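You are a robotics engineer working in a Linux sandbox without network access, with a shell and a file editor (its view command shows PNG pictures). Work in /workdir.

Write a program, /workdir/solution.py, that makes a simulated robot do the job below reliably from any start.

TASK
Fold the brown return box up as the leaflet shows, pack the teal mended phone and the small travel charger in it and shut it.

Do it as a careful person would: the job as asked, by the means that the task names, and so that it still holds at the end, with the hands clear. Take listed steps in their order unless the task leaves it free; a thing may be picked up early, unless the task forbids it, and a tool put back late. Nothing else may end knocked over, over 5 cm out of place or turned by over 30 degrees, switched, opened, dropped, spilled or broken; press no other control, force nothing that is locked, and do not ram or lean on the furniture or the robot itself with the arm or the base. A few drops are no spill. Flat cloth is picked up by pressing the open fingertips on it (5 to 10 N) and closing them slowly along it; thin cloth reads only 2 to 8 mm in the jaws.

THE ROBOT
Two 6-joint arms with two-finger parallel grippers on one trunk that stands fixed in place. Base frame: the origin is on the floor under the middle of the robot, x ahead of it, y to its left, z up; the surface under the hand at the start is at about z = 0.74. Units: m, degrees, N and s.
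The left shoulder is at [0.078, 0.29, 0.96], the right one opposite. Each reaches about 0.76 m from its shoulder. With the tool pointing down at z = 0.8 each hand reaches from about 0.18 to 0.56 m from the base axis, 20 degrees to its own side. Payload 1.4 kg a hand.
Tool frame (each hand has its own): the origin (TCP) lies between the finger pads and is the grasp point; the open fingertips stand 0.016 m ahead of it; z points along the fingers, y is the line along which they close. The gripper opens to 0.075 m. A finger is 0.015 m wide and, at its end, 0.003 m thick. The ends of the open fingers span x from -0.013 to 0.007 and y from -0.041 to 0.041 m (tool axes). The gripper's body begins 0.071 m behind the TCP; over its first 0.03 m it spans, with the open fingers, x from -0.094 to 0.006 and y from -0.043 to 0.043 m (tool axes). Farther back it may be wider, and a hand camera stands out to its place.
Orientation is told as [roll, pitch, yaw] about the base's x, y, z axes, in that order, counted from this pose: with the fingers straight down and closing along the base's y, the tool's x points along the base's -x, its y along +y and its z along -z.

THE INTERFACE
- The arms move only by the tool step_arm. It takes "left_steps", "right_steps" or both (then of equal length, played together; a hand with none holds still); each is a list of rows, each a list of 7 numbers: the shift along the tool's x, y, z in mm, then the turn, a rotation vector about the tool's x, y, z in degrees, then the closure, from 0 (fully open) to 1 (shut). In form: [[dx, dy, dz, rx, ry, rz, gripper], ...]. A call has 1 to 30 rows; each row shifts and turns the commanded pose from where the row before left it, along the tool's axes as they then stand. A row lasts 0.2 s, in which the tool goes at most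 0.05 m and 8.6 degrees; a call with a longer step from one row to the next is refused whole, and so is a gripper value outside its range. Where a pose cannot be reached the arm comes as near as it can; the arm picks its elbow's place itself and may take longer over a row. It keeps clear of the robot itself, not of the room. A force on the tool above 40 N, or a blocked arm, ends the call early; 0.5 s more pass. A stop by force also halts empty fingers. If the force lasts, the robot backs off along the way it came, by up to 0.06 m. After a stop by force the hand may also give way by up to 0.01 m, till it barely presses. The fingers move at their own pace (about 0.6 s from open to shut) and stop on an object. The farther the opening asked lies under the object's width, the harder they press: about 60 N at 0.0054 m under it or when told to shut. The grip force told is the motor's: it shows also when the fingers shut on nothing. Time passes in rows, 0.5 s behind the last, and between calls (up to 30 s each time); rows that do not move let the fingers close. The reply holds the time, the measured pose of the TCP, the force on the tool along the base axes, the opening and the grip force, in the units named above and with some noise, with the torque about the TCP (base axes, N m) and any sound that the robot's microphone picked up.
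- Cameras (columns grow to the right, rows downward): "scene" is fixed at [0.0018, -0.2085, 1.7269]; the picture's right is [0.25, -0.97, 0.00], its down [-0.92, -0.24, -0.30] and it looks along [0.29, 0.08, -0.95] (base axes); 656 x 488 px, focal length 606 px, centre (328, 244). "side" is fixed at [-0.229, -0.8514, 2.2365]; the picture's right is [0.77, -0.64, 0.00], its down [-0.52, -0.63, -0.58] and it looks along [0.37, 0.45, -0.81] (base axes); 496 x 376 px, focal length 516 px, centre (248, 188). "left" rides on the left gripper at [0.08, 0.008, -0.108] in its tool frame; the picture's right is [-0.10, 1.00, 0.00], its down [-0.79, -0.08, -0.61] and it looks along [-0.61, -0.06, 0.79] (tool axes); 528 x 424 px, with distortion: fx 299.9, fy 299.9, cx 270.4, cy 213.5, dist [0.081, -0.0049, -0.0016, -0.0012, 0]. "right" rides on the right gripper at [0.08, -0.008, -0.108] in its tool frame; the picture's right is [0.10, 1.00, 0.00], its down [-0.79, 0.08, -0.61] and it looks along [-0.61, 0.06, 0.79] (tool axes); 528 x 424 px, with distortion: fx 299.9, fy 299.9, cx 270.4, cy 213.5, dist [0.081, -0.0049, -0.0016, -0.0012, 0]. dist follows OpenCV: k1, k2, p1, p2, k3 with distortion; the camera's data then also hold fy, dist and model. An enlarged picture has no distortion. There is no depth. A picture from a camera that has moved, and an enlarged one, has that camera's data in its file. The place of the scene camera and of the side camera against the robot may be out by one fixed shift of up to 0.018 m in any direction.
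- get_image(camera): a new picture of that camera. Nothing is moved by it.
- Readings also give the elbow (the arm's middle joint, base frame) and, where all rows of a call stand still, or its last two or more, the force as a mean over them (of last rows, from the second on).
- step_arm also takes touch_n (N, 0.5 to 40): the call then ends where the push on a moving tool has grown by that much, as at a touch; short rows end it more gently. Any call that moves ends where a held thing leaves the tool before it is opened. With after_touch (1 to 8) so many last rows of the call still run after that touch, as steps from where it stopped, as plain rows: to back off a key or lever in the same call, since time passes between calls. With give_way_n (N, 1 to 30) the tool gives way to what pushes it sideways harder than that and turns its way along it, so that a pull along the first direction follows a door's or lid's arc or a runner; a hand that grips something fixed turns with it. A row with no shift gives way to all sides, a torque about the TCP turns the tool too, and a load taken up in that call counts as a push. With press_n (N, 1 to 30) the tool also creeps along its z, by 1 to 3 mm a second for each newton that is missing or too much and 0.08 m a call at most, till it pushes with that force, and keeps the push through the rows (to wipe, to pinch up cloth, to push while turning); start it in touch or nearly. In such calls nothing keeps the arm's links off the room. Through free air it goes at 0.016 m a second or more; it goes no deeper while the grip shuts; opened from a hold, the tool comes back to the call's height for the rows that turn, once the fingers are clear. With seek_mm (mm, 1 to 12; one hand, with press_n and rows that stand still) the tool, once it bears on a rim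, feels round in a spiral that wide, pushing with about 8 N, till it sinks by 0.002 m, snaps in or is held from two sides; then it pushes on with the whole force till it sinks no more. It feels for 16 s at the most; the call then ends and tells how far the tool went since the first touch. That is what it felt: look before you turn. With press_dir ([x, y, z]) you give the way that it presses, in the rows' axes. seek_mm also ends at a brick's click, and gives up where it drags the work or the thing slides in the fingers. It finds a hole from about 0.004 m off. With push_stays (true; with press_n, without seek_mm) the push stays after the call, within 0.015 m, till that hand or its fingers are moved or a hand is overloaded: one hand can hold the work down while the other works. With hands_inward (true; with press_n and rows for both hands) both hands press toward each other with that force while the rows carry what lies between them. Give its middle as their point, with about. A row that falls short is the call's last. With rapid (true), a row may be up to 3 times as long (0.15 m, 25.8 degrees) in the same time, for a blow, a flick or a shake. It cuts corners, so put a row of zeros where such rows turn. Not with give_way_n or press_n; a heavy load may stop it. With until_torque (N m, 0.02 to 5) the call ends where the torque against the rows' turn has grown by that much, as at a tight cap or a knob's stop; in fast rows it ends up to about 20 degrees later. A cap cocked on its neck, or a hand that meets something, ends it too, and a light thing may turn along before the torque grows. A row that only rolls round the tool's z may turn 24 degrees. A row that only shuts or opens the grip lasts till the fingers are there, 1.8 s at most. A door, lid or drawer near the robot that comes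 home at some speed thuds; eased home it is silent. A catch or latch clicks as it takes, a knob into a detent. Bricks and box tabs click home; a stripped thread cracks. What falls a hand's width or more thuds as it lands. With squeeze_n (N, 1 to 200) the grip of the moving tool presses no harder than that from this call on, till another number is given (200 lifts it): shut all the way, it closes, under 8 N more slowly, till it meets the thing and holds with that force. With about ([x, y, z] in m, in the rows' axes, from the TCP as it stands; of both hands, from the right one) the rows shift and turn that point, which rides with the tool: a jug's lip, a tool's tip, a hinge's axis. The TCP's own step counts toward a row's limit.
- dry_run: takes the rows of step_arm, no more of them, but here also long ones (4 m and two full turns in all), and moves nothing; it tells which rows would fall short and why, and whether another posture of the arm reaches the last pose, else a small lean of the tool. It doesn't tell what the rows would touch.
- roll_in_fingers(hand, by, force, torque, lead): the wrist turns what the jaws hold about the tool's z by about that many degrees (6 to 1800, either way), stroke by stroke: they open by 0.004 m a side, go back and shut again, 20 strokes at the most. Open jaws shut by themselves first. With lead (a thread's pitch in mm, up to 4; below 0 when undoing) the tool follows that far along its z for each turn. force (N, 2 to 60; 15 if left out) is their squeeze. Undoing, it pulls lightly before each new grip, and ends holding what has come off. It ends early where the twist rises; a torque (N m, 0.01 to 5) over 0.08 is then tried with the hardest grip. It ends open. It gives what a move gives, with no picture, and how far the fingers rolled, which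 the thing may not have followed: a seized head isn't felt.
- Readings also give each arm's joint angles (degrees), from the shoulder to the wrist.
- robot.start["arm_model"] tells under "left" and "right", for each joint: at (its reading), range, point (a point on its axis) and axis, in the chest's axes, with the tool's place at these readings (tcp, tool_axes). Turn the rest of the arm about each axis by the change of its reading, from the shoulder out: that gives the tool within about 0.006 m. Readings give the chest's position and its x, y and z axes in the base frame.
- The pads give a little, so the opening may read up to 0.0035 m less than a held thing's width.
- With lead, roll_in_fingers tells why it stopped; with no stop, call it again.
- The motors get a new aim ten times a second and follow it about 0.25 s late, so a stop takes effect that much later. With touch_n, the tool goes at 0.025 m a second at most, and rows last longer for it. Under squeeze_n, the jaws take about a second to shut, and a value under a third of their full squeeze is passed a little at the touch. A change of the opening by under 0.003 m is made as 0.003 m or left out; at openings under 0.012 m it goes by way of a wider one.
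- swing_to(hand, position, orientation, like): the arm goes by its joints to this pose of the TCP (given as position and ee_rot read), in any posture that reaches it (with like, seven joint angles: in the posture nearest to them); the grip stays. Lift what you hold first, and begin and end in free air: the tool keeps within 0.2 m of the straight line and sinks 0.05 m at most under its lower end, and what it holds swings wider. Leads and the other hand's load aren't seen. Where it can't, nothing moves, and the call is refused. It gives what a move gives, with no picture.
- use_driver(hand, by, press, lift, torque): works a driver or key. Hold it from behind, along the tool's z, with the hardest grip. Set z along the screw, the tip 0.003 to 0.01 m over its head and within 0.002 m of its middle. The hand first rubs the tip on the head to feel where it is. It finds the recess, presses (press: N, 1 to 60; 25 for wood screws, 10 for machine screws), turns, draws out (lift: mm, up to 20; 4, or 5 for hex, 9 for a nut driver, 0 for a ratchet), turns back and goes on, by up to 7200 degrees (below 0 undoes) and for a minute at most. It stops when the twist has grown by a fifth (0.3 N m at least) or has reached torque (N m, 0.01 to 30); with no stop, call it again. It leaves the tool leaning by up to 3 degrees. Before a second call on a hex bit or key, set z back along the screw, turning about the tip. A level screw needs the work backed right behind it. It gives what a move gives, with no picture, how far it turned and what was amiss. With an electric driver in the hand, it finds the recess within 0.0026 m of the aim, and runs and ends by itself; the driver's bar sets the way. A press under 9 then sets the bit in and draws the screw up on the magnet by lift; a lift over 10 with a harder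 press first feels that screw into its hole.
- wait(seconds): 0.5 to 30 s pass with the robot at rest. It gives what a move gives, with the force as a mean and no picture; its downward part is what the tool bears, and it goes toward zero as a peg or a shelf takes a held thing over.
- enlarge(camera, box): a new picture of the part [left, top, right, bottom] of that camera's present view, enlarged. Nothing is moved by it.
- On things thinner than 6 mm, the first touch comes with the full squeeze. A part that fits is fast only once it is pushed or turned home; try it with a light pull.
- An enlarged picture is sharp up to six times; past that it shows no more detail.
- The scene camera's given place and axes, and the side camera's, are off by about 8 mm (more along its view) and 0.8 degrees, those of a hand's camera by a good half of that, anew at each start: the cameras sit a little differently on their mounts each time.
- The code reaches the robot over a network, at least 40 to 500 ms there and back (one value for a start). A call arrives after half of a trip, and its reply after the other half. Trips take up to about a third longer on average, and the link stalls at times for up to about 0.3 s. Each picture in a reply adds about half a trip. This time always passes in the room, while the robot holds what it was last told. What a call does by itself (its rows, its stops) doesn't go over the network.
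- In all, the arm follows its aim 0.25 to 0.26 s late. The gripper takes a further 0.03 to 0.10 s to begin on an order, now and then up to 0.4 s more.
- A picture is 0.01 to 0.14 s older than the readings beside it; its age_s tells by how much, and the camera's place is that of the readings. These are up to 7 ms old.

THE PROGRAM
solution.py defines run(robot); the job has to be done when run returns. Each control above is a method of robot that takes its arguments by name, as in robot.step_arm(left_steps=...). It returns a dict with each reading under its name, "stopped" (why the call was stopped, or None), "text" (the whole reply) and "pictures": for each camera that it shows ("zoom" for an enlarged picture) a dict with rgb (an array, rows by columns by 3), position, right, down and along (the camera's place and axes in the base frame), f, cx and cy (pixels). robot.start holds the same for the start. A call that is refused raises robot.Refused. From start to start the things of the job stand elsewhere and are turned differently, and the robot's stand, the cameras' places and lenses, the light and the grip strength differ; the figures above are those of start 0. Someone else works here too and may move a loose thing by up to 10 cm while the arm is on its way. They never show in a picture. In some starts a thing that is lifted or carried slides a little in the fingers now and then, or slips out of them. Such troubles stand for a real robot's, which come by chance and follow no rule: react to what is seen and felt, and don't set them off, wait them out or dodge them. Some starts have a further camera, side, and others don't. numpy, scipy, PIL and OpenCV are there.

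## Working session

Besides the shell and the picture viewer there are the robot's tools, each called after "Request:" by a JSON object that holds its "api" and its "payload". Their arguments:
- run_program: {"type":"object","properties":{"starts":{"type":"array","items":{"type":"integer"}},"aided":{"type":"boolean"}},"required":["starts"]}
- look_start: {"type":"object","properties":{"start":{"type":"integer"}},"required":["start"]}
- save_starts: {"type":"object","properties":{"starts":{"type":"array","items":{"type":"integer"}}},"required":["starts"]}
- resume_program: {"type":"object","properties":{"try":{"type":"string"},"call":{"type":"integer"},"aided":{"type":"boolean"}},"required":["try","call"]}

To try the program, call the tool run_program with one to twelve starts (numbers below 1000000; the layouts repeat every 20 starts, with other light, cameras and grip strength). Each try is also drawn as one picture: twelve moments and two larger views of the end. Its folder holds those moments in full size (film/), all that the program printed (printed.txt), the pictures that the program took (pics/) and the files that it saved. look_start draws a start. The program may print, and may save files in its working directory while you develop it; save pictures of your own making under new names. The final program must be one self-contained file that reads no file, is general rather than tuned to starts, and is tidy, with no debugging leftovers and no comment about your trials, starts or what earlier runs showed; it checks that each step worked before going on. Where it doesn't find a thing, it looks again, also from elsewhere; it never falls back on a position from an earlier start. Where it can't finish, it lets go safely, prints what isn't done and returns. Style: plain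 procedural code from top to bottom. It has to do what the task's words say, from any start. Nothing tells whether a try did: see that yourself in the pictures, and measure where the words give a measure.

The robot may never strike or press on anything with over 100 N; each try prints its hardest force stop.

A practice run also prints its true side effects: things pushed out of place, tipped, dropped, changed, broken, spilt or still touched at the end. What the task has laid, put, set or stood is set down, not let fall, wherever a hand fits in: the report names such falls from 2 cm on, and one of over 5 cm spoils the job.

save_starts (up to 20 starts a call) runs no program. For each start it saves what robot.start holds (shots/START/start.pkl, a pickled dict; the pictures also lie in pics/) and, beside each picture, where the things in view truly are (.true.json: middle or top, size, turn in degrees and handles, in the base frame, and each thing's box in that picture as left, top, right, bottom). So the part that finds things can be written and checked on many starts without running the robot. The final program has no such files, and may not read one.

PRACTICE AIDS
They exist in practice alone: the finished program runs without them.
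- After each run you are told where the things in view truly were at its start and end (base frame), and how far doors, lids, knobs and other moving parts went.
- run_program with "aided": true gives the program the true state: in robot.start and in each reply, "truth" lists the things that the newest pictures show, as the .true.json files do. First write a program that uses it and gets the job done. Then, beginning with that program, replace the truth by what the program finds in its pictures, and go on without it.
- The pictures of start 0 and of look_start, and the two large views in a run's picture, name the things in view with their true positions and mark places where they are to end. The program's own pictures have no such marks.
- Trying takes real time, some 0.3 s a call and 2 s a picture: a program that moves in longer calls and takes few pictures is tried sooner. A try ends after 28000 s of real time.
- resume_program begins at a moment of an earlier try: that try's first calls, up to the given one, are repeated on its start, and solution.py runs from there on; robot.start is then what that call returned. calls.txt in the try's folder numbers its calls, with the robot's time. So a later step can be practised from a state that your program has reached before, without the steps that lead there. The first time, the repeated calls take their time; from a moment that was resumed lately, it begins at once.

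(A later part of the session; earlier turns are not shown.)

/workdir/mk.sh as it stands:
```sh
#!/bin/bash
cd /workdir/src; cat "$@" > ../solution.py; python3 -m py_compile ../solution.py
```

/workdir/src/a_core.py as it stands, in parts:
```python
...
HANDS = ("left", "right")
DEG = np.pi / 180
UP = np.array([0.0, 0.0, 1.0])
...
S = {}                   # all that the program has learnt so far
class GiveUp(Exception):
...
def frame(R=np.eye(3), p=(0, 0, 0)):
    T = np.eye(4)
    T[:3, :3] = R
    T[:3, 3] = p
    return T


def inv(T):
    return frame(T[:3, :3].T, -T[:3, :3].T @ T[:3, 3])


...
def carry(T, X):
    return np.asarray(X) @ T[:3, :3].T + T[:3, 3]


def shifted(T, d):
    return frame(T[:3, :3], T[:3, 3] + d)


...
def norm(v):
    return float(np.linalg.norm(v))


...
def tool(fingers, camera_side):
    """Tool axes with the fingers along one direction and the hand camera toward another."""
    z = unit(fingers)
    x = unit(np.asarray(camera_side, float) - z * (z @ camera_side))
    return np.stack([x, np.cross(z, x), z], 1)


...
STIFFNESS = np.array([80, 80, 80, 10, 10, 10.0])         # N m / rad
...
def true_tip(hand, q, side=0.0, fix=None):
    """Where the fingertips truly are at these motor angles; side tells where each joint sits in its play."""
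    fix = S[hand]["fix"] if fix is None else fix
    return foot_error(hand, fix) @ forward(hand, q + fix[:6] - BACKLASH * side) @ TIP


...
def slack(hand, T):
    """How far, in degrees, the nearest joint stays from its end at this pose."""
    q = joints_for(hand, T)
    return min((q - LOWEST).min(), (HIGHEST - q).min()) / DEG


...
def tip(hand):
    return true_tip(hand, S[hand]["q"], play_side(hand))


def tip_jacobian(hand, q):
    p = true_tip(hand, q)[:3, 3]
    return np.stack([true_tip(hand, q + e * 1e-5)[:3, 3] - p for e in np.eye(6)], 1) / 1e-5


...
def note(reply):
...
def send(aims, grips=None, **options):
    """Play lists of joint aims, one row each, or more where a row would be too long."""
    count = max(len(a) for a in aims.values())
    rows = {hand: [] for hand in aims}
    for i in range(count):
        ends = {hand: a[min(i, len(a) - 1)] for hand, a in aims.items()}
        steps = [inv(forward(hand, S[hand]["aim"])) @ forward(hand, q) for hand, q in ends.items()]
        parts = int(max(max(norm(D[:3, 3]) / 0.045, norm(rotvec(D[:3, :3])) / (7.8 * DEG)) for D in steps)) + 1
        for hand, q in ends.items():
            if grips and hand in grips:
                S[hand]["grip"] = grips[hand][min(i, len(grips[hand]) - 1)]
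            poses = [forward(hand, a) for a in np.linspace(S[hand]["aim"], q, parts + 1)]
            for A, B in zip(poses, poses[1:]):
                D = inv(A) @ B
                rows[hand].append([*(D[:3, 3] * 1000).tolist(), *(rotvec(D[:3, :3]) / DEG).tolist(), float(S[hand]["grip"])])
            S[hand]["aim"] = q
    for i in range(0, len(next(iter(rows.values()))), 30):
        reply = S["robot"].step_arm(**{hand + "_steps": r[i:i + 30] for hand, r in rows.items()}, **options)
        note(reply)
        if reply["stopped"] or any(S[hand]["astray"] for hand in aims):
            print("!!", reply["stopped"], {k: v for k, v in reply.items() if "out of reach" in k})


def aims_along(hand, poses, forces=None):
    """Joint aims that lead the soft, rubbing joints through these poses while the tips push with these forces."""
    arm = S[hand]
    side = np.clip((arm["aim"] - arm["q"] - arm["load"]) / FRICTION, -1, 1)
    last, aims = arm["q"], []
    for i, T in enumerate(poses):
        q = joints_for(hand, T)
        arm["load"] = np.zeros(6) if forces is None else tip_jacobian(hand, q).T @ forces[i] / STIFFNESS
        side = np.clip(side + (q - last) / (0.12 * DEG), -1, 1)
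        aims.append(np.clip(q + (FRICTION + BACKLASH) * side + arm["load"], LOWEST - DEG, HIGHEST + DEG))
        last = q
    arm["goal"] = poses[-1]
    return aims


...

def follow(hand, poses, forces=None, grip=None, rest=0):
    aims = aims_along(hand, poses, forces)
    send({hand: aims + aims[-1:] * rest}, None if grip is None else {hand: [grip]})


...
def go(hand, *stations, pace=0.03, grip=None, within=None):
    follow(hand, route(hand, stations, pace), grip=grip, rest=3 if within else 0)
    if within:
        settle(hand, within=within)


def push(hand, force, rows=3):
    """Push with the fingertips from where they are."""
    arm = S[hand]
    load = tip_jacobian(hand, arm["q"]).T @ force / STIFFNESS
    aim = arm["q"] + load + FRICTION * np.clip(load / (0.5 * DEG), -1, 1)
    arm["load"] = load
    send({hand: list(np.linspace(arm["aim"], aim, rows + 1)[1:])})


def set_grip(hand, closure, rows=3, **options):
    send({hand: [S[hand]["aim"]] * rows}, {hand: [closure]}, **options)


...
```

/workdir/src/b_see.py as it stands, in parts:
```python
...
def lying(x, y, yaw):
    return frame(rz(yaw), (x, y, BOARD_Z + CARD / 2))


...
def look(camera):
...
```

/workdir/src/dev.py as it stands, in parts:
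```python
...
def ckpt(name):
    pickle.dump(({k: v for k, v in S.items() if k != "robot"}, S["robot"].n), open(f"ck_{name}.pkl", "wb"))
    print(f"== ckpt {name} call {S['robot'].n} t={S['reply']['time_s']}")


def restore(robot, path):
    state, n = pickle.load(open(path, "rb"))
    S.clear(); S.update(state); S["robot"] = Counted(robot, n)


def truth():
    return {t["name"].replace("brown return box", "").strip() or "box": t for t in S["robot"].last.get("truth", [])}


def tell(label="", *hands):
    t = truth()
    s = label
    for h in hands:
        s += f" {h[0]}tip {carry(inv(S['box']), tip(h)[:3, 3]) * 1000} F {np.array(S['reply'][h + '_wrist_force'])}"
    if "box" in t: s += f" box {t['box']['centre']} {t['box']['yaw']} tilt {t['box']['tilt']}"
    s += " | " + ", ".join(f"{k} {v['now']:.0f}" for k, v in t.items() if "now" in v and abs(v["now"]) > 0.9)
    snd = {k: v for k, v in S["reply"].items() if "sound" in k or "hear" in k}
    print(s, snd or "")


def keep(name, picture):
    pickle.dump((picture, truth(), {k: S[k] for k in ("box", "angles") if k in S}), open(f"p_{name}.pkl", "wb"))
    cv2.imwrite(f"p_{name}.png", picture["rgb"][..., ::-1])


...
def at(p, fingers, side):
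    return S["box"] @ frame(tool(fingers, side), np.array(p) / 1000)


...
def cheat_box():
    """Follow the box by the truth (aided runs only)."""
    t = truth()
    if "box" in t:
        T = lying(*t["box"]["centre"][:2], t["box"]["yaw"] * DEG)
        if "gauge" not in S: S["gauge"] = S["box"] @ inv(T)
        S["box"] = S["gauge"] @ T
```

Request:
{"api": "resume_program", "payload": {"try": "011_start6", "call": 98, "aided": true}}

```text
start 6: the program ran to its end; ended at 263 s after 12 calls; force stops 0; side effects: return box is still touched; return box right side is still touched; picture: runs/012_start6/film.png
truly, at the start (base frame, m): brown return box middle [0.405, 0.143, 0.747], turned -92.0 degrees; teal mended phone middle [0.484, -0.181, 0.754], turned -107.0 degrees; brown return box inside top [0.407, 0.143, 0.749], turned -92.0 degrees; small travel charger middle [0.29, -0.237, 0.757], turned 96.0 degrees; brown return box left front ear middle [0.327, 0.247, 0.747], turned to -0.0 degrees (shut 90.0, open 0.0); brown return box left side middle [0.409, 0.244, 0.747], turned to -0.0 degrees (shut 90.0, open 0.0); brown return box inner wall middle [0.278, 0.148, 0.747], turned to 0.0 degrees (shut 90.0, open 0.0); brown return box left back ear middle [0.489, 0.241, 0.747], turned to 0.0 degrees (shut 90.0, open 0.0); brown return box wall top middle [0.301, 0.147, 0.747], turned to 0.0 degrees (shut 90.0, open 0.0); brown return box front wall middle [0.324, 0.146, 0.747], turned to -0.0 degrees (shut 90.0, open 0.0)
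truly, at the end (base frame, m): brown return box middle [0.41, 0.139, 0.747], turned -94.0 degrees; teal mended phone middle [0.484, -0.181, 0.754], turned -107.0 degrees; brown return box inside top [0.412, 0.138, 0.749], turned -94.0 degrees; small travel charger middle [0.29, -0.237, 0.757], turned 96.0 degrees; brown return box left front ear middle [0.354, 0.206, 0.772], turned to 82.1 degrees (shut 90.0, open 0.0); brown return box right side middle [0.403, 0.038, 0.747], turned to -0.0 degrees (shut 90.0, open 0.0); brown return box right front ear middle [0.321, 0.044, 0.747], turned to 0.0 degrees (shut 90.0, open 0.0); brown return box front wall middle [0.329, 0.145, 0.747], turned to 0.0 degrees (shut 90.0, open 0.0); brown return box wall top middle [0.306, 0.147, 0.747], turned to -0.0 degrees (shut 90.0, open 0.0); brown return box left side middle [0.417, 0.224, 0.767], turned to 77.2 degrees (shut 90.0, open 0.0); brown return box inner wall middle [0.284, 0.148, 0.747], turned to -0.0 degrees (shut 90.0, open 0.0); brown return box right back ear middle [0.483, 0.032, 0.747], turned to 0.0 degrees (shut 90.0, open 0.0); brown return box back wall middle [0.491, 0.132, 0.747], turned to 0.0 degrees (shut 90.0, open 0.0); brown return box left back ear middle [0.497, 0.219, 0.766], turned to -1.2 degrees (shut 90.0, open 0.0); brown return box right lid wing middle [0.563, 0.036, 0.747], turned to 0.0 degrees (shut 90.0, open 0.0); brown return box lid middle [0.567, 0.127, 0.747], turned to 0.0 degrees (shut 90.0, open 0.0)
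truly, parts that move: brown return box left front ear turns from 90 (shut) to 0 (open) degrees: -0 at the start, -4.3 to 152.2 on the way, 82.1 at the end; brown return box left side turns from 90 (shut) to 0 (open) degrees: -0 at the start, -0 to 136.3 on the way, 77.2 at the end; brown return box inner wall turns from 90 (shut) to 0 (open) degrees: 0 at the start, 0 to 0 on the way, -0 at the end; brown return box left back ear turns from 90 (shut) to 0 (open) degrees: 0 at the start, -4.2 to 0 on the way, -1.2 at the end; brown return box wall top turns from 90 (shut) to 0 (open) degrees: 0 at the start, 0 to 0 on the way, -0 at the end; brown return box front wall turns from 90 (shut) to 0 (open) degrees: -0 at the start, -0 to -0 on the way, 0 at the end; brown return box right side turns from 90 (shut) to 0 (open) degrees: -0 at the start, -0 to -0 on the way, -0 at the end; brown return box right front ear turns from 90 (shut) to 0 (open) degrees: 0 at the start, 0 to 0 on the way, 0 at the end
b60 ltip [-68.8 -84.   27.1] F [-2.7  0.9  0.1] box [0.409, 0.139, 0.747] -94.0 tilt 0 | left front ear 40, left side 81, left back ear -1 
b100 ltip [-60.  -74.4  29.9] F [-2.7  0.1  1.1] box [0.409, 0.139, 0.747] -94.0 tilt 0 | left front ear 66, left side 83, left back ear -1 
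b130 ltip [-56.2 -59.1  33. ] F [-4.3 -1.6  3.3] box [0.41, 0.139, 0.747] -94.0 tilt 0 | left front ear 108, left side 82, left back ear -1 
b160 ltip [-63.4 -42.4  33.1] F [-3.3 -0.1  8. ] box [0.41, 0.139, 0.747] -94.0 tilt 0 | left front ear 152, left side 82, left back ear -1 
back ltip [-72.3 -90.5  25.4] F [ 1.2  0.8 -0.6] box [0.41, 0.139, 0.747] -94.0 tilt 0 | left front ear 82, left side 77, left back ear -1 
== ckpt ear call 110 t=263.1
```

```bash
cd /workdir; cat > src/x.py <<'EOF'


def run(robot):
    restore(robot, "/workdir/runs/012_start6/ck_ear.pkl")
    L, R = HANDS
    look(L); cheat_box(); tell("now", L)
    S["robot"].wait(seconds=20); look(L); tell("waited")
    al = 77 * DEG
    e, n, v = np.array([-np.cos(al), 0, np.sin(al)]), np.array([np.sin(al), 0, np.cos(al)]), np.array([0, 1., 0])
    H = np.array([-81.5, 58.1, 0])
    def w(b): return v * np.cos(b * DEG) + n * np.sin(b * DEG)
    def pose(b, h=20, r=33, off=5): return at(H + h * e + r * w(b) + off * w(b - 90), -e, -w(b * .7 - 10))
    print([round(slack(L, pose(b))) for b in range(-20, 170, 20)])
    go(L, shifted(tip(L), UP * .05), pose(-20, 70), pose(-20), pace=.01)
    def free(b1):
        follow(L, [pose(b) for b in range(b1, -21, -8)], rest=2); look(L); tell("  free", L)
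    for b1, t in ((80, 0), (80, 0), (80, 5), (80, 25), (60, 0), (110, 0), (110, 25)):
        follow(L, [pose(b) for b in range(-20, b1 + 1, 10)], rest=2)
        if t: note(S["robot"].wait(seconds=t))
        look(L); tell(f"b{b1} {t}", L)
        free(b1)
    ckpt("ear")
EOF
./mk.sh a_core.py b_see.py dev.py e_cal.py x.py
```

```text
(no output)
```

Request:
{"api": "resume_program", "payload": {"try": "012_start6", "call": 110, "aided": true}}

```text
start 6: the program ran to its end; ended at 391 s after 35 calls; force stops 0; side effects: return box is still touched; return box right side is still touched; picture: runs/013_start6/film.png
truly, at the start (base frame, m): brown return box middle [0.405, 0.143, 0.747], turned -92.0 degrees; teal mended phone middle [0.484, -0.181, 0.754], turned -107.0 degrees; brown return box inside top [0.407, 0.143, 0.749], turned -92.0 degrees; small travel charger middle [0.29, -0.237, 0.757], turned 96.0 degrees; brown return box left front ear middle [0.327, 0.247, 0.747], turned to -0.0 degrees (shut 90.0, open 0.0); brown return box left side middle [0.409, 0.244, 0.747], turned to -0.0 degrees (shut 90.0, open 0.0); brown return box inner wall middle [0.278, 0.148, 0.747], turned to 0.0 degrees (shut 90.0, open 0.0); brown return box left back ear middle [0.489, 0.241, 0.747], turned to 0.0 degrees (shut 90.0, open 0.0); brown return box wall top middle [0.301, 0.147, 0.747], turned to 0.0 degrees (shut 90.0, open 0.0); brown return box front wall middle [0.324, 0.146, 0.747], turned to -0.0 degrees (shut 90.0, open 0.0)
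truly, at the end (base frame, m): brown return box middle [0.411, 0.138, 0.747], turned -95.0 degrees; teal mended phone middle [0.484, -0.181, 0.754], turned -107.0 degrees; small travel charger middle [0.29, -0.237, 0.757], turned 96.0 degrees; brown return box right side middle [0.403, 0.037, 0.747], turned to -0.0 degrees (shut 90.0, open 0.0); brown return box left back ear middle [0.488, 0.201, 0.771], turned to 53.6 degrees (shut 90.0, open 0.0); brown return box right front ear middle [0.321, 0.044, 0.747], turned to 0.0 degrees (shut 90.0, open 0.0); brown return box left side middle [0.418, 0.224, 0.766], turned to 75.7 degrees (shut 90.0, open 0.0); brown return box front wall middle [0.33, 0.145, 0.747], turned to 0.0 degrees (shut 90.0, open 0.0); brown return box left lid wing middle [0.577, 0.216, 0.747], turned to 0.0 degrees (shut 90.0, open 0.0); brown return box wall top middle [0.307, 0.147, 0.747], turned to -0.0 degrees (shut 90.0, open 0.0); brown return box right back ear middle [0.483, 0.031, 0.747], turned to 0.0 degrees (shut 90.0, open 0.0); brown return box inner wall middle [0.285, 0.148, 0.747], turned to -0.0 degrees (shut 90.0, open 0.0); brown return box back wall middle [0.492, 0.132, 0.747], turned to -0.0 degrees (shut 90.0, open 0.0); brown return box left front ear middle [0.355, 0.206, 0.772], turned to 82.0 degrees (shut 90.0, open 0.0); brown return box lid middle [0.568, 0.125, 0.747], turned to 0.0 degrees (shut 90.0, open 0.0); brown return box right lid wing middle [0.563, 0.034, 0.747], turned to 0.0 degrees (shut 90.0, open 0.0)
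truly, parts that move: brown return box left front ear turns from 90 (shut) to 0 (open) degrees: -0 at the start, -1.2 to 152.2 on the way, 82 at the end; brown return box left side turns from 90 (shut) to 0 (open) degrees: -0 at the start, -0 to 83.4 on the way, 75.7 at the end; brown return box inner wall turns from 90 (shut) to 0 (open) degrees: 0 at the start, 0 to 0 on the way, -0 at the end; brown return box left back ear turns from 90 (shut) to 0 (open) degrees: 0 at the start, -1.2 to 93.9 on the way, 53.6 at the end; brown return box wall top turns from 90 (shut) to 0 (open) degrees: 0 at the start, 0 to 0 on the way, -0 at the end; brown return box front wall turns from 90 (shut) to 0 (open) degrees: -0 at the start, -0 to -0 on the way, 0 at the end; brown return box right side turns from 90 (shut) to 0 (open) degrees: -0 at the start, -0 to -0 on the way, -0 at the end; brown return box right front ear turns from 90 (shut) to 0 (open) degrees: 0 at the start, 0 to 0 on the way, 0 at the end
r 77, left side 83, left front ear 82 
!! None {'left hand out of reach, approached as far as the arm can': 'row 2 (row 2: the arm would meet the other arm; short by 0.004 m and 3.0 degrees)'}
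b80 0 ltip [-57.8  74.4  21.9] F [-0.3  0.7 -0.2] box [0.411, 0.138, 0.747] -95.0 tilt 0 | left back ear 76, left side 82, left front ear 82 
!! None {'left hand out of reach, approached as far as the arm can': 'row 1 (row 1: the arm would meet the other arm; short by 0.006 m and 1.0 degrees)'}
  free ltip [-55.5  74.2  22.4] F [-0.3  1.   0.6] box [0.411, 0.138, 0.747] -95.0 tilt 0 | left back ear 75, left side 82, left front ear 82 
!! None {'left hand out of reach, approached as far as the arm can': 'row 3 (row 3: the arm would meet the other arm; short by 0.006 m and 5.0 degrees)'}
b80 5 ltip [-58.4  77.8  16.8] F [0.2 0.8 2. ] box [0.411, 0.138, 0.747] -95.0 tilt 0 | left back ear 69, left side 82, left front ear 82 
!! None {}
  free ltip [-103.5   81.3   -7.6] F [ 3.4 -0.9  0.3] box [0.411, 0.138, 0.747] -95.0 tilt 0 | left back ear 40, left side 77, left front ear 82 
!! None {}
b80 25 ltip [-60.1  72.3   1.7] F [ 2.7 -0.1  0. ] box [0.411, 0.139, 0.747] -94.0 tilt 0 | left back ear 86, left side 80, left front ear 82 
!! None {}
  free ltip [-105.    80.4   -7.8] F [ 3.5 -0.2  0.1] box [0.411, 0.139, 0.747] -94.0 tilt 0 | left back ear 49, left side 77, left front ear 82 
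!! None {}
b60 0 ltip [-83.2  81.9  -2.9] F [ 3.9  2.5 -0.2] box [0.411, 0.138, 0.747] -95.0 tilt 0 | left back ear 49, left side 77, left front ear 82 
!! None {}
  free ltip [-107.1   80.1   -7.5] F [ 4.4 -0.5 -0.7] box [0.411, 0.138, 0.747] -95.0 tilt 0 | left back ear 49, left side 77, left front ear 82 
!! None {'left hand out of reach, approached as far as the arm can': 'row 12 (row 12: the arm would meet the other arm; short by 0.006 m and 7.0 degrees)'}
b110 0 ltip [-83.6  74.2  -1.8] F [ 4.7  3.4 -0.5] box [0.411, 0.138, 0.747] -95.0 tilt 0 | left back ear 54, left side 77, left front ear 82 
!! None {}
  free ltip [-118.7   76.7   -7.9] F [ 4.3 -0.8  0.7] box [0.411, 0.138, 0.747] -95.0 tilt 0 | left back ear 49, left side 77, left front ear 82 
!! None {}
b110 25 ltip [-60.1  70.5   2. ] F [ 2.5  0.4 -0.3] box [0.411, 0.138, 0.747] -95.0 tilt 0 | left back ear 92, left side 77, left front ear 82 
!! None {}
  free ltip [-120.4   75.2   -7.6] F [ 2.8 -0.5  0.4] box [0.411, 0.138, 0.747] -95.0 tilt 0 | left back ear 54, left side 76, left front ear 82 
== ckpt ear call 145 t=390.6
```

```bash
cd /workdir; python3 - <<'EOF'
s=open('src/a_core.py').read()
s=s.replace('''def tip_jacobian(hand, q):
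    p = true_tip(hand, q)[:3, 3]
    return np.stack([true_tip(hand, q + e * 1e-5)[:3, 3] - p for e in np.eye(6)], 1) / 1e-5
''','''def give(hand, q, force, point=None):
    """How far the soft joints give when the hand pushes with this force at this point (the fingertips if None)."""
    T = true_tip(hand, q)
    own = np.zeros(3) if point is None else carry(inv(T), point)
    return np.array([carry(true_tip(hand, q + e * 1e-5), own) - carry(T, own) for e in np.eye(6)]) @ force / 1e-5 / STIFFNESS
''')
s=s.replace('''def aims_along(hand, poses, forces=None):
    """Joint aims that lead the soft, rubbing joints through these poses while the tips push with these forces."""''','''def aims_along(hand, poses, pushes=None):
    """Joint aims that lead the soft, rubbing joints through these poses; pushes lists (force, point) pairs for each."""''')
s=s.replace('''np.zeros(6) if forces is None else tip_jacobian(hand, q).T @ forces[i] / STIFFNESS''','''sum((give(hand, q, *p) for p in (pushes[i] if pushes else ())), np.zeros(6))''')
s=s.replace('''def follow(hand, poses, forces=None, grip=None, rest=0):
    aims = aims_along(hand, poses, forces)
    send({hand: aims + aims[-1:] * rest}, None if grip is None else {hand: [grip]})
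''','''def follow(hand, poses, pushes=None, grip=None, rest=0, **options):
    aims = aims_along(hand, poses, pushes)
    send({hand: aims + aims[-1:] * rest}, None if grip is None else {hand: np.atleast_1d(grip)}, **options)
''')
s=s.replace('''    load = tip_jacobian(hand, arm["q"]).T @ force / STIFFNESS''','''    load = give(hand, arm["q"], force)''')
s=s.replace('''            print("!!", reply["stopped"], {k: v for k, v in reply.items() if "out of reach" in k})''','''            raise GiveUp(str((reply["stopped"], {k: v for k, v in reply.items() if "out of reach" in k})))''')
open('src/a_core.py','w').write(s)
s=open('src/dev.py').read()
s=s.replace('''F {np.array(S['reply'][h + '_wrist_force'])}"''','''w {S[h]['width'] * 1000:.1f} g {S['reply'][h + '_grasp_force']} F {np.array(S['reply'][h + '_wrist_force'])}"''')
open('src/dev.py','w').write(s)
EOF
cat > src/x.py <<'EOF'


def closure(width):
    return float(np.clip(1 - width / 0.075, 0, 1))


def run(robot):
    restore(robot, "/workdir/runs/006_start6/ck_cal.pkl")
    h = "left"
    P = S["box"] @ frame(p=(0.0815, 0, 0))
    L, d = 0.0395, 0.0315
    I = np.array([-d, 0, 0.0014])
    def pose(phi, w, lift=0.0):
        c = np.array([np.cos(phi), 0, np.sin(phi)])
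        return P @ frame(tool((np.sin(phi), 0, -np.cos(phi)), (0, -1, 0)), I + c * w / 2 + UP * lift)
    def roll():
        T = inv(P) @ tip(h)
        return f"roll {np.arctan2(T[0, 2], -T[2, 2]) / DEG:.1f} inner {(T[:3, 3] - np.sign(T[0, 1]) * T[:3, 1] * S[h]['width'] / 2) * 1000}"
    press = [(-UP * 8, carry(P, I))]
    go(h, pose(-3 * DEG, .075, .06), grip=0)
    go(h, pose(-3 * DEG, .075, .004), within=.0012)
    tell("above " + roll(), h)
    follow(h, [pose(-3 * DEG, .075, z) for z in (.002, 0, -.001, -.001)], [[], [], [(-UP * 4, None)], [(-UP * 8, None)]], rest=2)
    tell("down " + roll(), h)
    ckpt("down")
    follow(h, [pose(-3 * DEG, .068, -.001)], [[(-UP * 8, None)]], grip=closure(.068), rest=2)
    keep("closed", look(h)); tell("closed " + roll(), h)
    for t0, t1 in ((0, 10), (10, 25), (25, 45), (45, 60)):
        ps, gs = [], []
        for t in np.arange(t0 + 2.5, t1 + 1, 2.5) * DEG:
            E = np.array([L * np.cos(t), 0, L * np.sin(t) - .0014]) - I
            w = norm(E) - 0.003 - 0.003 * t
            ps.append(pose(np.arctan2(E[2], E[0]), w, -.001)); gs.append(closure(w))
        follow(h, ps, [press] * len(ps), grip=gs, rest=2)
        keep(f"t{t1}", look(h)); tell(f"t{t1} " + roll(), h)
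    ckpt("up")
EOF
./mk.sh a_core.py b_see.py dev.py e_cal.py x.py
```

```text
(no output)
```

Request:
{"api": "resume_program", "payload": {"try": "006_start6", "call": 34, "aided": true}}

```text
start 6: the program ran to its end; ended at 81 s after 16 calls; force stops 0; side effects: return box is still touched; picture: runs/014_start6/film.png
truly, at the start (base frame, m): brown return box middle [0.405, 0.143, 0.747], turned -92.0 degrees; teal mended phone middle [0.484, -0.181, 0.754], turned -107.0 degrees; brown return box inside top [0.407, 0.143, 0.749], turned -92.0 degrees; small travel charger middle [0.29, -0.237, 0.757], turned 96.0 degrees; brown return box left front ear middle [0.327, 0.247, 0.747], turned to -0.0 degrees (shut 90.0, open 0.0); brown return box left side middle [0.409, 0.244, 0.747], turned to -0.0 degrees (shut 90.0, open 0.0); brown return box inner wall middle [0.278, 0.148, 0.747], turned to 0.0 degrees (shut 90.0, open 0.0); brown return box left back ear middle [0.489, 0.241, 0.747], turned to 0.0 degrees (shut 90.0, open 0.0); brown return box wall top middle [0.301, 0.147, 0.747], turned to 0.0 degrees (shut 90.0, open 0.0); brown return box front wall middle [0.324, 0.146, 0.747], turned to -0.0 degrees (shut 90.0, open 0.0)
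truly, at the end (base frame, m): brown return box middle [0.405, 0.143, 0.747], turned -92.0 degrees; teal mended phone middle [0.484, -0.181, 0.754], turned -107.0 degrees; brown return box inside top [0.407, 0.143, 0.749], turned -92.0 degrees; small travel charger middle [0.29, -0.237, 0.757], turned 96.0 degrees; brown return box right side middle [0.401, 0.042, 0.747], turned to 0.1 degrees (shut 90.0, open 0.0); brown return box right back ear middle [0.481, 0.039, 0.748], turned to 0.1 degrees (shut 90.0, open 0.0); brown return box right front ear middle [0.319, 0.046, 0.747], turned to 0.0 degrees (shut 90.0, open 0.0); brown return box back wall middle [0.486, 0.14, 0.747], turned to -0.0 degrees (shut 90.0, open 0.0); brown return box front wall middle [0.324, 0.146, 0.747], turned to 0.0 degrees (shut 90.0, open 0.0); brown return box wall top middle [0.301, 0.147, 0.747], turned to -0.0 degrees (shut 90.0, open 0.0); brown return box inner wall middle [0.279, 0.148, 0.747], turned to -0.0 degrees (shut 90.0, open 0.0); brown return box right lid wing middle [0.561, 0.045, 0.747], turned to 0.0 degrees (shut 90.0, open 0.0); brown return box left side middle [0.409, 0.244, 0.747], turned to -0.0 degrees (shut 90.0, open 0.0); brown return box lid middle [0.562, 0.136, 0.747], turned to -0.0 degrees (shut 90.0, open 0.0); brown return box left back ear middle [0.49, 0.24, 0.747], turned to -0.0 degrees (shut 90.0, open 0.0); brown return box left front ear middle [0.327, 0.247, 0.747], turned to -0.0 degrees (shut 90.0, open 0.0)
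truly, parts that move: brown return box left front ear turns from 90 (shut) to 0 (open) degrees: -0 at the start, -0 to -0 on the way, -0 at the end; brown return box left side turns from 90 (shut) to 0 (open) degrees: -0 at the start, -0 to -0 on the way, -0 at the end; brown return box inner wall turns from 90 (shut) to 0 (open) degrees: 0 at the start, 0 to 0 on the way, -0 at the end; brown return box left back ear turns from 90 (shut) to 0 (open) degrees: 0 at the start, 0 to 0 on the way, -0 at the end; brown return box wall top turns from 90 (shut) to 0 (open) degrees: 0 at the start, 0 to 0 on the way, -0 at the end; brown return box front wall turns from 90 (shut) to 0 (open) degrees: -0 at the start, -0 to -0 on the way, 0 at the end; brown return box right side turns from 90 (shut) to 0 (open) degrees: 0 at the start, 0 to 0.1 on the way, 0.1 at the end; brown return box right back ear turns from 90 (shut) to 0 (open) degrees: 0 at the start, 0 to 0.1 on the way, 0.1 at the end
above roll -2.8 inner [-30.1   2.2   6.3] ltip [88.8  2.3  4.4] w 75.0 g 0.0 F [ 2.  -0.8 -0.6] box [0.405, 0.143, 0.748] -92.0 tilt 0 |  
down roll -2.6 inner [-31.4  -0.5  -0.7] ltip [87.5 -0.6 -2.4] w 74.8 g 0.0 F [-0.2  1.7 10. ] box [0.405, 0.143, 0.748] -92.0 tilt 0 |  
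== ckpt down call 40 t=70.0
closed roll -2.5 inner [-28.1   0.5  -0.3] ltip [87.2  0.4 -1.8] w 67.8 g 0.0 F [ 1.9 -3.3  7.3] box [0.405, 0.143, 0.747] -92.0 tilt 0 |  
t10 roll 4.1 inner [-27.5   0.3  -0. ] ltip [87.8  0.3  2.4] w 67.8 g 0.1 F [ 2.5 -1.9  7.7] box [0.405, 0.143, 0.747] -92.0 tilt 0 |  
t25 roll 12.7 inner [-27.9   0.4   0. ] ltip [85.1  0.4  7.1] w 64.5 g 0.0 F [ 2.  -2.3  7.4] box [0.405, 0.143, 0.747] -92.0 tilt 0 |  
t45 roll 23.5 inner [-28.3   0.8   0.5] ltip [79.7  0.7 11.9] w 57.7 g 0.1 F [ 1.9 -1.6  6.3] box [0.405, 0.143, 0.747] -92.0 tilt 0 |  
t60 roll 32.0 inner [-29.    0.8   0.9] ltip [75.5  0.6 15.3] w 54.2 g 0.1 F [ 2.5 -1.6  7.5] box [0.405, 0.143, 0.747] -92.0 tilt 0 |  
== ckpt up call 50 t=80.9
```

```bash
cd /workdir; python3 - <<'EOF'
s=open('src/x.py').read()
s=s.replace('restore(robot, "/workdir/runs/006_start6/ck_cal.pkl")','restore(robot, "/workdir/runs/014_start6/ck_down.pkl")')
i=s.index('    go(h, pose(-3 * DEG, .075, .06)'); j=s.index('    for t0, t1')
s=s[:i]+'''    for w in (.071, .067, .063, .059):
        follow(h, [pose(-3 * DEG, .075, -.001)], [[(-UP * 10, None)]], grip=closure(w), rest=2)
        keep(f"closed{w}", look(h)); tell("closed " + roll(), h)
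    ckpt("closed")
    T = inv(P) @ tip(h)
    I[0] = L - S[h]["width"]
'''+s[j:]
open('src/x.py','w').write(s)
EOF
./mk.sh a_core.py b_see.py dev.py e_cal.py x.py
```

```text
(no output)
```

Request:
{"api": "resume_program", "payload": {"try": "014_start6", "call": 40, "aided": true}}

```text
start 6: the program ran to its end; ended at 85 s after 16 calls; force stops 0; side effects: return box is still touched; picture: runs/015_start6/film.png
truly, at the start (base frame, m): brown return box middle [0.405, 0.143, 0.747], turned -92.0 degrees; teal mended phone middle [0.484, -0.181, 0.754], turned -107.0 degrees; brown return box inside top [0.407, 0.143, 0.749], turned -92.0 degrees; small travel charger middle [0.29, -0.237, 0.757], turned 96.0 degrees; brown return box left front ear middle [0.327, 0.247, 0.747], turned to -0.0 degrees (shut 90.0, open 0.0); brown return box left side middle [0.409, 0.244, 0.747], turned to -0.0 degrees (shut 90.0, open 0.0); brown return box inner wall middle [0.278, 0.148, 0.747], turned to 0.0 degrees (shut 90.0, open 0.0); brown return box left back ear middle [0.489, 0.241, 0.747], turned to 0.0 degrees (shut 90.0, open 0.0); brown return box wall top middle [0.301, 0.147, 0.747], turned to 0.0 degrees (shut 90.0, open 0.0); brown return box front wall middle [0.324, 0.146, 0.747], turned to -0.0 degrees (shut 90.0, open 0.0)
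truly, at the end (base frame, m): brown return box middle [0.406, 0.146, 0.747], turned -92.0 degrees; teal mended phone middle [0.484, -0.181, 0.754], turned -107.0 degrees; brown return box inside top [0.408, 0.146, 0.749], turned -92.0 degrees; small travel charger middle [0.29, -0.237, 0.757], turned 96.0 degrees; brown return box right side middle [0.402, 0.045, 0.748], turned to 1.3 degrees (shut 90.0, open 0.0); brown return box right back ear middle [0.482, 0.042, 0.748], turned to 0.0 degrees (shut 90.0, open 0.0); brown return box right front ear middle [0.319, 0.048, 0.748], turned to 0.0 degrees (shut 90.0, open 0.0); brown return box back wall middle [0.487, 0.142, 0.747], turned to 0.0 degrees (shut 90.0, open 0.0); brown return box front wall middle [0.325, 0.149, 0.747], turned to 0.0 degrees (shut 90.0, open 0.0); brown return box wall top middle [0.302, 0.15, 0.747], turned to 0.0 degrees (shut 90.0, open 0.0); brown return box inner wall middle [0.279, 0.151, 0.747], turned to 0.0 degrees (shut 90.0, open 0.0); brown return box right lid wing middle [0.562, 0.048, 0.747], turned to 0.0 degrees (shut 90.0, open 0.0); brown return box lid middle [0.563, 0.139, 0.747], turned to -0.0 degrees (shut 90.0, open 0.0); brown return box left side middle [0.41, 0.247, 0.747], turned to -0.0 degrees (shut 90.0, open 0.0); brown return box left back ear middle [0.49, 0.243, 0.747], turned to -0.0 degrees (shut 90.0, open 0.0); brown return box left front ear middle [0.328, 0.25, 0.747], turned to -0.0 degrees (shut 90.0, open 0.0)
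truly, parts that move: brown return box left front ear turns from 90 (shut) to 0 (open) degrees: -0 at the start, -0 to -0 on the way, -0 at the end; brown return box left side turns from 90 (shut) to 0 (open) degrees: -0 at the start, -0 to -0 on the way, -0 at the end; brown return box inner wall turns from 90 (shut) to 0 (open) degrees: 0 at the start, 0 to 0 on the way, 0 at the end; brown return box left back ear turns from 90 (shut) to 0 (open) degrees: 0 at the start, 0 to 0 on the way, -0 at the end; brown return box wall top turns from 90 (shut) to 0 (open) degrees: 0 at the start, 0 to 0 on the way, 0 at the end; brown return box front wall turns from 90 (shut) to 0 (open) degrees: -0 at the start, -0 to -0 on the way, 0 at the end; brown return box right side turns from 90 (shut) to 0 (open) degrees: 0 at the start, 0 to 1.3 on the way, 1.3 at the end; brown return box right back ear turns from 90 (shut) to 0 (open) degrees: 0 at the start, 0 to 0 on the way, 0 at the end
closed roll -2.6 inner [-28.8  -0.1  -0.9] ltip [88.1 -0.2 -2.5] w 70.8 g 0.0 F [-2.2  1.6  9.7] box [0.405, 0.143, 0.747] -92.0 tilt 0 |  
closed roll -2.6 inner [-26.5   0.2  -0.5] ltip [88.3  0.2 -2. ] w 66.6 g 0.0 F [ 1.8 -1.3  9.1] box [0.405, 0.143, 0.747] -92.0 tilt 0 |  
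closed roll -2.7 inner [-25.3   0.9  -0.3] ltip [87.6  1.1 -1.8] w 62.9 g 1.3 F [-2.   1.5  5.4] box [0.405, 0.143, 0.747] -92.0 tilt 0 |  
closed roll -2.7 inner [-22.    1.2  -0.1] ltip [89.   1.2 -1.5] w 58.9 g 0.1 F [-1.4 -0.7  3.7] box [0.405, 0.145, 0.747] -92.0 tilt 0 |  
== ckpt closed call 48 t=75.5
t10 roll 4.4 inner [-19.3   0.8  -0.1] ltip [90.   0.8  2.1] w 55.9 g 0.1 F [ 2.1 -0.9  7.7] box [0.406, 0.146, 0.747] -92.0 tilt 0 | right side 1 
t25 roll 14.4 inner [-18.8   1.2   0.5] ltip [88.2  1.1  7. ] w 52.6 g 0.0 F [ 1.4 -1.1  7.6] box [0.406, 0.146, 0.747] -92.0 tilt 0 | right side 1 
t45 roll 28.1 inner [-19.7   1.3   0.7] ltip [83.4  1.2 12.3] w 49.1 g 0.2 F [ 2.1 -0.2  6. ] box [0.406, 0.146, 0.747] -92.0 tilt 0 | right side 1 
t60 roll 39.0 inner [-20.5   0.7   0.2] ltip [78.7  0.7 14.5] w 45.6 g 0.0 F [ 1.2 -0.6  9.1] box [0.406, 0.146, 0.747] -92.0 tilt 0 | right side 1 
== ckpt up call 56 t=85.2
```

```bash
cd /workdir; python3 - <<'EOF'
import cv2, numpy as np
ims=[]
for n in ("closed0.071","closed0.067","closed0.063","closed0.059","t10","t25"):
    im=cv2.imread(f"runs/015_start6/p_{n}.png")[150:270,160:400]
    im=cv2.resize((255*(im/255.)**.6).astype(np.uint8),None,fx=2.7,fy=2.7,interpolation=cv2.INTER_CUBIC)
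    cv2.putText(im,n,(5,20),0,.7,(0,255,255),1); ims.append(im)
cv2.imwrite("w/m.png",np.vstack([np.hstack(ims[i:i+2]) for i in (0,2,4)]))
EOF
```

```text
(no output)
```

View /workdir/w/m.png

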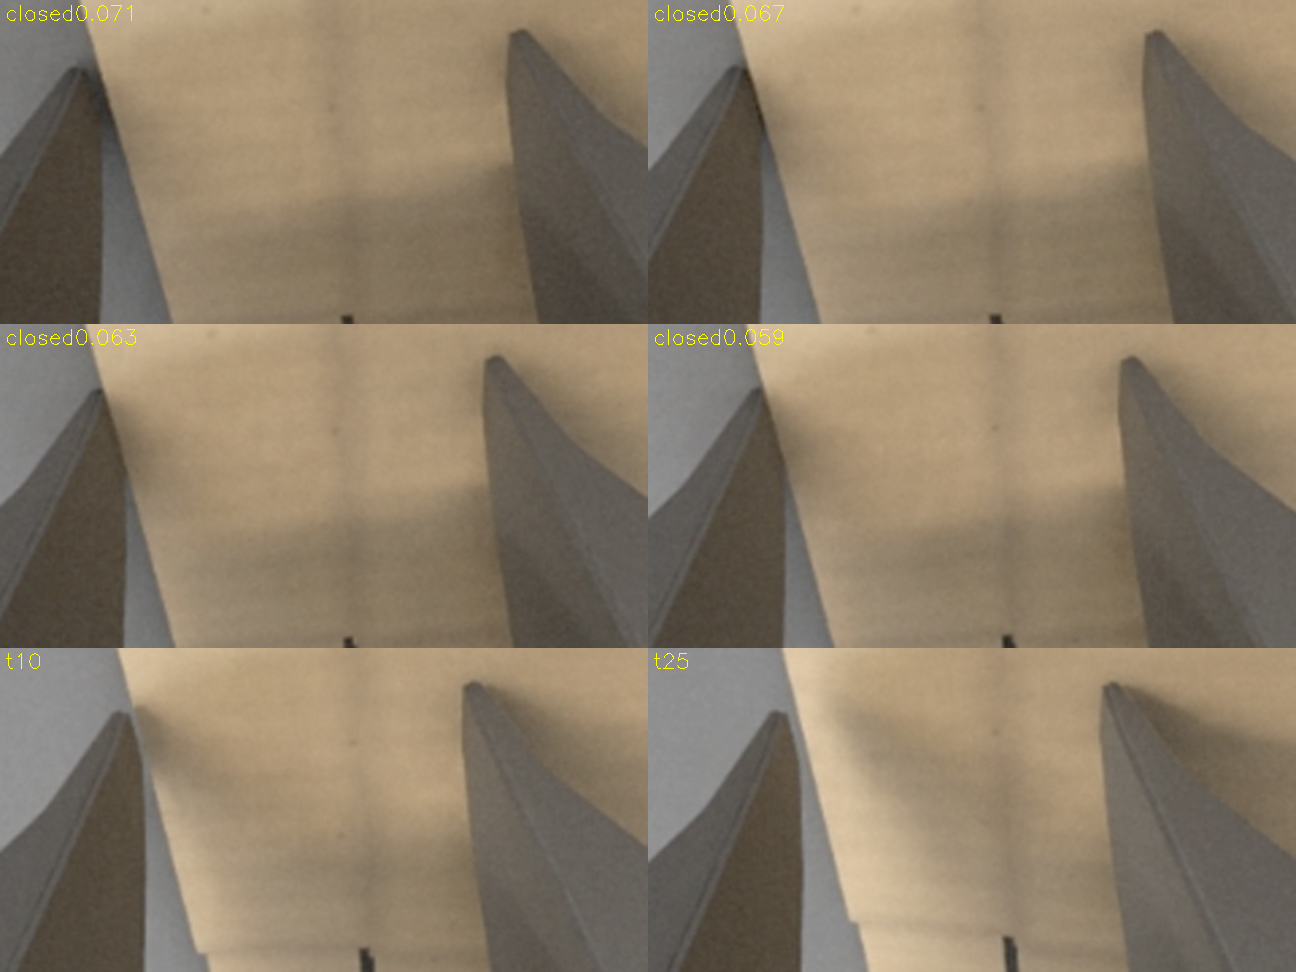

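```bash
cd /workdir; cat > src/x.py <<'EOF'


def closure(width):
    return float(np.clip(1 - width / 0.075, 0, 1))


def run(robot):
    restore(robot, "/workdir/runs/006_start6/ck_cal.pkl")
    h = "left"
    L, d = 0.0395, 0.0325
    I = np.array([-d, 0, 0.0014])
    def pose(phi, w, lift=0.0):
        c = np.array([np.cos(phi), 0, np.sin(phi)])
        return P @ frame(tool((np.sin(phi), 0, -np.cos(phi)), (0, -1, 0)), I + c * w / 2 + UP * lift)
    def roll():
        T = inv(P) @ tip(h)
        return f"roll {np.arctan2(T[0, 2], -T[2, 2]) / DEG:.1f} inner {(T[:3, 3] - np.sign(T[0, 1]) * T[:3, 1] * S[h]['width'] / 2) * 1000}"
    S["gauge"] = S["box"] @ inv(lying(.405, .143, -92 * DEG))
    for N, sq, r0 in ((15, 4, -2), (15, 8, -2), (22, 12, -2)):
        P = S["box"] @ frame(p=(0.0815, 0, 0))
        press = [(-UP * N, carry(P, I))]
        go(h, pose(r0 * DEG, .075, .02), grip=0)
        go(h, pose(r0 * DEG, .075, .004), within=.0012)
        follow(h, [pose(r0 * DEG, .075, z) for z in (.002, 0, -.001, -.001, -.002)], [[], [], [(-UP * 4, None)], [(-UP * 8, carry(P, I))], press], rest=2)
        tell("down " + roll(), h)
        ps = [pose(a * DEG, .070, -.002) for a in [r0] * 4 + list(np.arange(r0, 8, 1.5))]
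        follow(h, ps, [press] * len(ps), grip=closure(.055), rest=1, squeeze_n=sq)
        keep(f"n{sq}", look(h)); tell(f"n{sq} " + roll(), h)
        if truth()["right side"]["now"] > 5: break
        cheat_box()
        go(h, shifted(tip(h), UP * .02))
    ckpt("up")
EOF
./mk.sh a_core.py b_see.py dev.py e_cal.py x.py
```

```text
(no output)
```

Request:
{"api": "resume_program", "payload": {"try": "006_start6", "call": 34, "aided": true}}

```text
start 6: the program ran to its end; ended at 97 s after 25 calls; force stops 0; side effects: none; picture: runs/016_start6/film.png
truly, at the start (base frame, m): brown return box middle [0.405, 0.143, 0.747], turned -92.0 degrees; teal mended phone middle [0.484, -0.181, 0.754], turned -107.0 degrees; brown return box inside top [0.407, 0.143, 0.749], turned -92.0 degrees; small travel charger middle [0.29, -0.237, 0.757], turned 96.0 degrees; brown return box left front ear middle [0.327, 0.247, 0.747], turned to -0.0 degrees (shut 90.0, open 0.0); brown return box left side middle [0.409, 0.244, 0.747], turned to -0.0 degrees (shut 90.0, open 0.0); brown return box inner wall middle [0.278, 0.148, 0.747], turned to 0.0 degrees (shut 90.0, open 0.0); brown return box left back ear middle [0.489, 0.241, 0.747], turned to 0.0 degrees (shut 90.0, open 0.0); brown return box wall top middle [0.301, 0.147, 0.747], turned to 0.0 degrees (shut 90.0, open 0.0); brown return box front wall middle [0.324, 0.146, 0.747], turned to -0.0 degrees (shut 90.0, open 0.0)
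truly, at the end (base frame, m): brown return box middle [0.406, 0.144, 0.747], turned -92.0 degrees; teal mended phone middle [0.484, -0.181, 0.754], turned -107.0 degrees; brown return box inside top [0.408, 0.144, 0.749], turned -92.0 degrees; small travel charger middle [0.29, -0.237, 0.757], turned 96.0 degrees; brown return box right side middle [0.402, 0.043, 0.747], turned to 0.0 degrees (shut 90.0, open 0.0); brown return box right back ear middle [0.483, 0.04, 0.748], turned to 0.0 degrees (shut 90.0, open 0.0); brown return box right front ear middle [0.32, 0.046, 0.748], turned to 0.0 degrees (shut 90.0, open 0.0); brown return box front wall middle [0.325, 0.147, 0.747], turned to 0.0 degrees (shut 90.0, open 0.0); brown return box back wall middle [0.487, 0.141, 0.747], turned to 0.0 degrees (shut 90.0, open 0.0); brown return box wall top middle [0.302, 0.148, 0.748], turned to 0.0 degrees (shut 90.0, open 0.0); brown return box inner wall middle [0.28, 0.149, 0.748], turned to 0.0 degrees (shut 90.0, open 0.0); brown return box right lid wing middle [0.562, 0.046, 0.748], turned to 0.0 degrees (shut 90.0, open 0.0); brown return box lid middle [0.563, 0.138, 0.747], turned to -0.0 degrees (shut 90.0, open 0.0); brown return box left side middle [0.41, 0.245, 0.747], turned to -0.0 degrees (shut 90.0, open 0.0); brown return box left back ear middle [0.491, 0.241, 0.747], turned to -0.0 degrees (shut 90.0, open 0.0); brown return box left front ear middle [0.328, 0.248, 0.747], turned to -0.0 degrees (shut 90.0, open 0.0)
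truly, parts that move: brown return box left front ear turns from 90 (shut) to 0 (open) degrees: -0 at the start, -0 to -0 on the way, -0 at the end; brown return box left side turns from 90 (shut) to 0 (open) degrees: -0 at the start, -0 to -0 on the way, -0 at the end; brown return box inner wall turns from 90 (shut) to 0 (open) degrees: 0 at the start, 0 to 0 on the way, 0 at the end; brown return box left back ear turns from 90 (shut) to 0 (open) degrees: 0 at the start, 0 to 0 on the way, -0 at the end; brown return box wall top turns from 90 (shut) to 0 (open) degrees: 0 at the start, 0 to 0 on the way, 0 at the end; brown return box front wall turns from 90 (shut) to 0 (open) degrees: -0 at the start, -0 to -0 on the way, 0 at the end; brown return box right side turns from 90 (shut) to 0 (open) degrees: 0 at the start, 0 to 0.1 on the way, 0 at the end; brown return box right back ear turns from 90 (shut) to 0 (open) degrees: 0 at the start, 0 to 0 on the way, 0 at the end
down roll -1.8 inner [-31.8   1.6  -1.8] ltip [87.2  1.5 -2.9] w 75.0 g 0.1 F [-1.2 -0.5 19.7] box [0.405, 0.143, 0.747] -92.0 tilt 0 |  
n4 roll 6.9 inner [-29.1   2.6  -0.7] ltip [79.8  2.6  2.6] w 55.2 g 0.1 F [ 2.4  1.6 14.5] box [0.405, 0.143, 0.747] -92.0 tilt 0 |  
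down roll -2.1 inner [-33.9  -1.7  -2. ] ltip [85.1 -1.6 -3.4] w 75.0 g 0.0 F [-0.8  0.9 20.3] box [0.405, 0.143, 0.747] -92.0 tilt 0 |  
n8 roll 7.2 inner [-26.   -0.9  -0.7] ltip [82.2 -1.   2.6] w 53.8 g 0.1 F [ 1.2  0.2 15. ] box [0.406, 0.144, 0.747] -92.0 tilt 0 |  
down roll -1.8 inner [-33.   -2.3  -2.7] ltip [86.  -2.4 -3.9] w 74.9 g 0.6 F [ 1.3  0.1 26.7] box [0.406, 0.144, 0.747] -92.0 tilt 0 |  
n12 roll 7.0 inner [-29.6  -1.3  -1.6] ltip [79.9 -1.4  1.8] w 56.4 g 0.0 F [ 0.6  0.8 18.2] box [0.406, 0.144, 0.747] -92.0 tilt 0 |  
== ckpt up call 59 t=97.3
```

```bash
cd /workdir; python3 - <<'EOF'
s=open('src/x.py').read()
i=s.index('    for N, sq, r0')
s=s[:i]+'''    for N, sq, r0 in ((15, 5, -3),):
        P = S["box"] @ frame(p=(0.0815, 0, 0))
        press = [(-UP * N, carry(P, I))]
        go(h, pose(r0 * DEG, .075, .02), grip=0)
        go(h, pose(r0 * DEG, .075, .004), within=.0012)
        follow(h, [pose(r0 * DEG, .075, z) for z in (.002, 0, -.001, -.001, -.002)], [[], [], [(-UP * 4, None)], [(-UP * 8, carry(P, I))], press], rest=2)
        tell("down " + roll(), h)
        ckpt("down")
        set_grip(h, closure(.05), rows=6, squeeze_n=sq)
        keep(f"c", look(h)); tell(f"closed " + roll(), h)
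        set_grip(h, closure(.05), rows=6, squeeze_n=sq)
        tell(f"closed " + roll(), h)
        for a in (-1.5, 0, 1.5, 3, 4.5):
            follow(h, [pose(a * DEG, .073, -.002)], [press], rest=1)
            keep(f"r{a}", look(h)); tell(f"r{a} " + roll(), h)
    ckpt("up")
'''
open('src/x.py','w').write(s)
EOF
./mk.sh a_core.py b_see.py dev.py e_cal.py x.py
cat > w/crop.py <<'EOF'
import cv2, numpy as np, sys
x0,y0,x1,y1,z,cols=map(float,sys.argv[1:7]); cols=int(cols); ims=[]
for n in sys.argv[7:]:
    im=cv2.imread(n)[int(y0):int(y1),int(x0):int(x1)]
    im=cv2.resize((255*(im/255.)**.6).astype(np.uint8),None,fx=z,fy=z,interpolation=cv2.INTER_CUBIC)
    cv2.putText(im,n.split('/')[-1][2:-4],(5,20),0,.7,(0,255,255),1); ims.append(im)
while len(ims)%cols: ims.append(ims[0]*0)
cv2.imwrite("/workdir/w/m.png",np.vstack([np.hstack(ims[i:i+cols]) for i in range(0,len(ims),cols)]))
EOF
```

```text
(no output)
```

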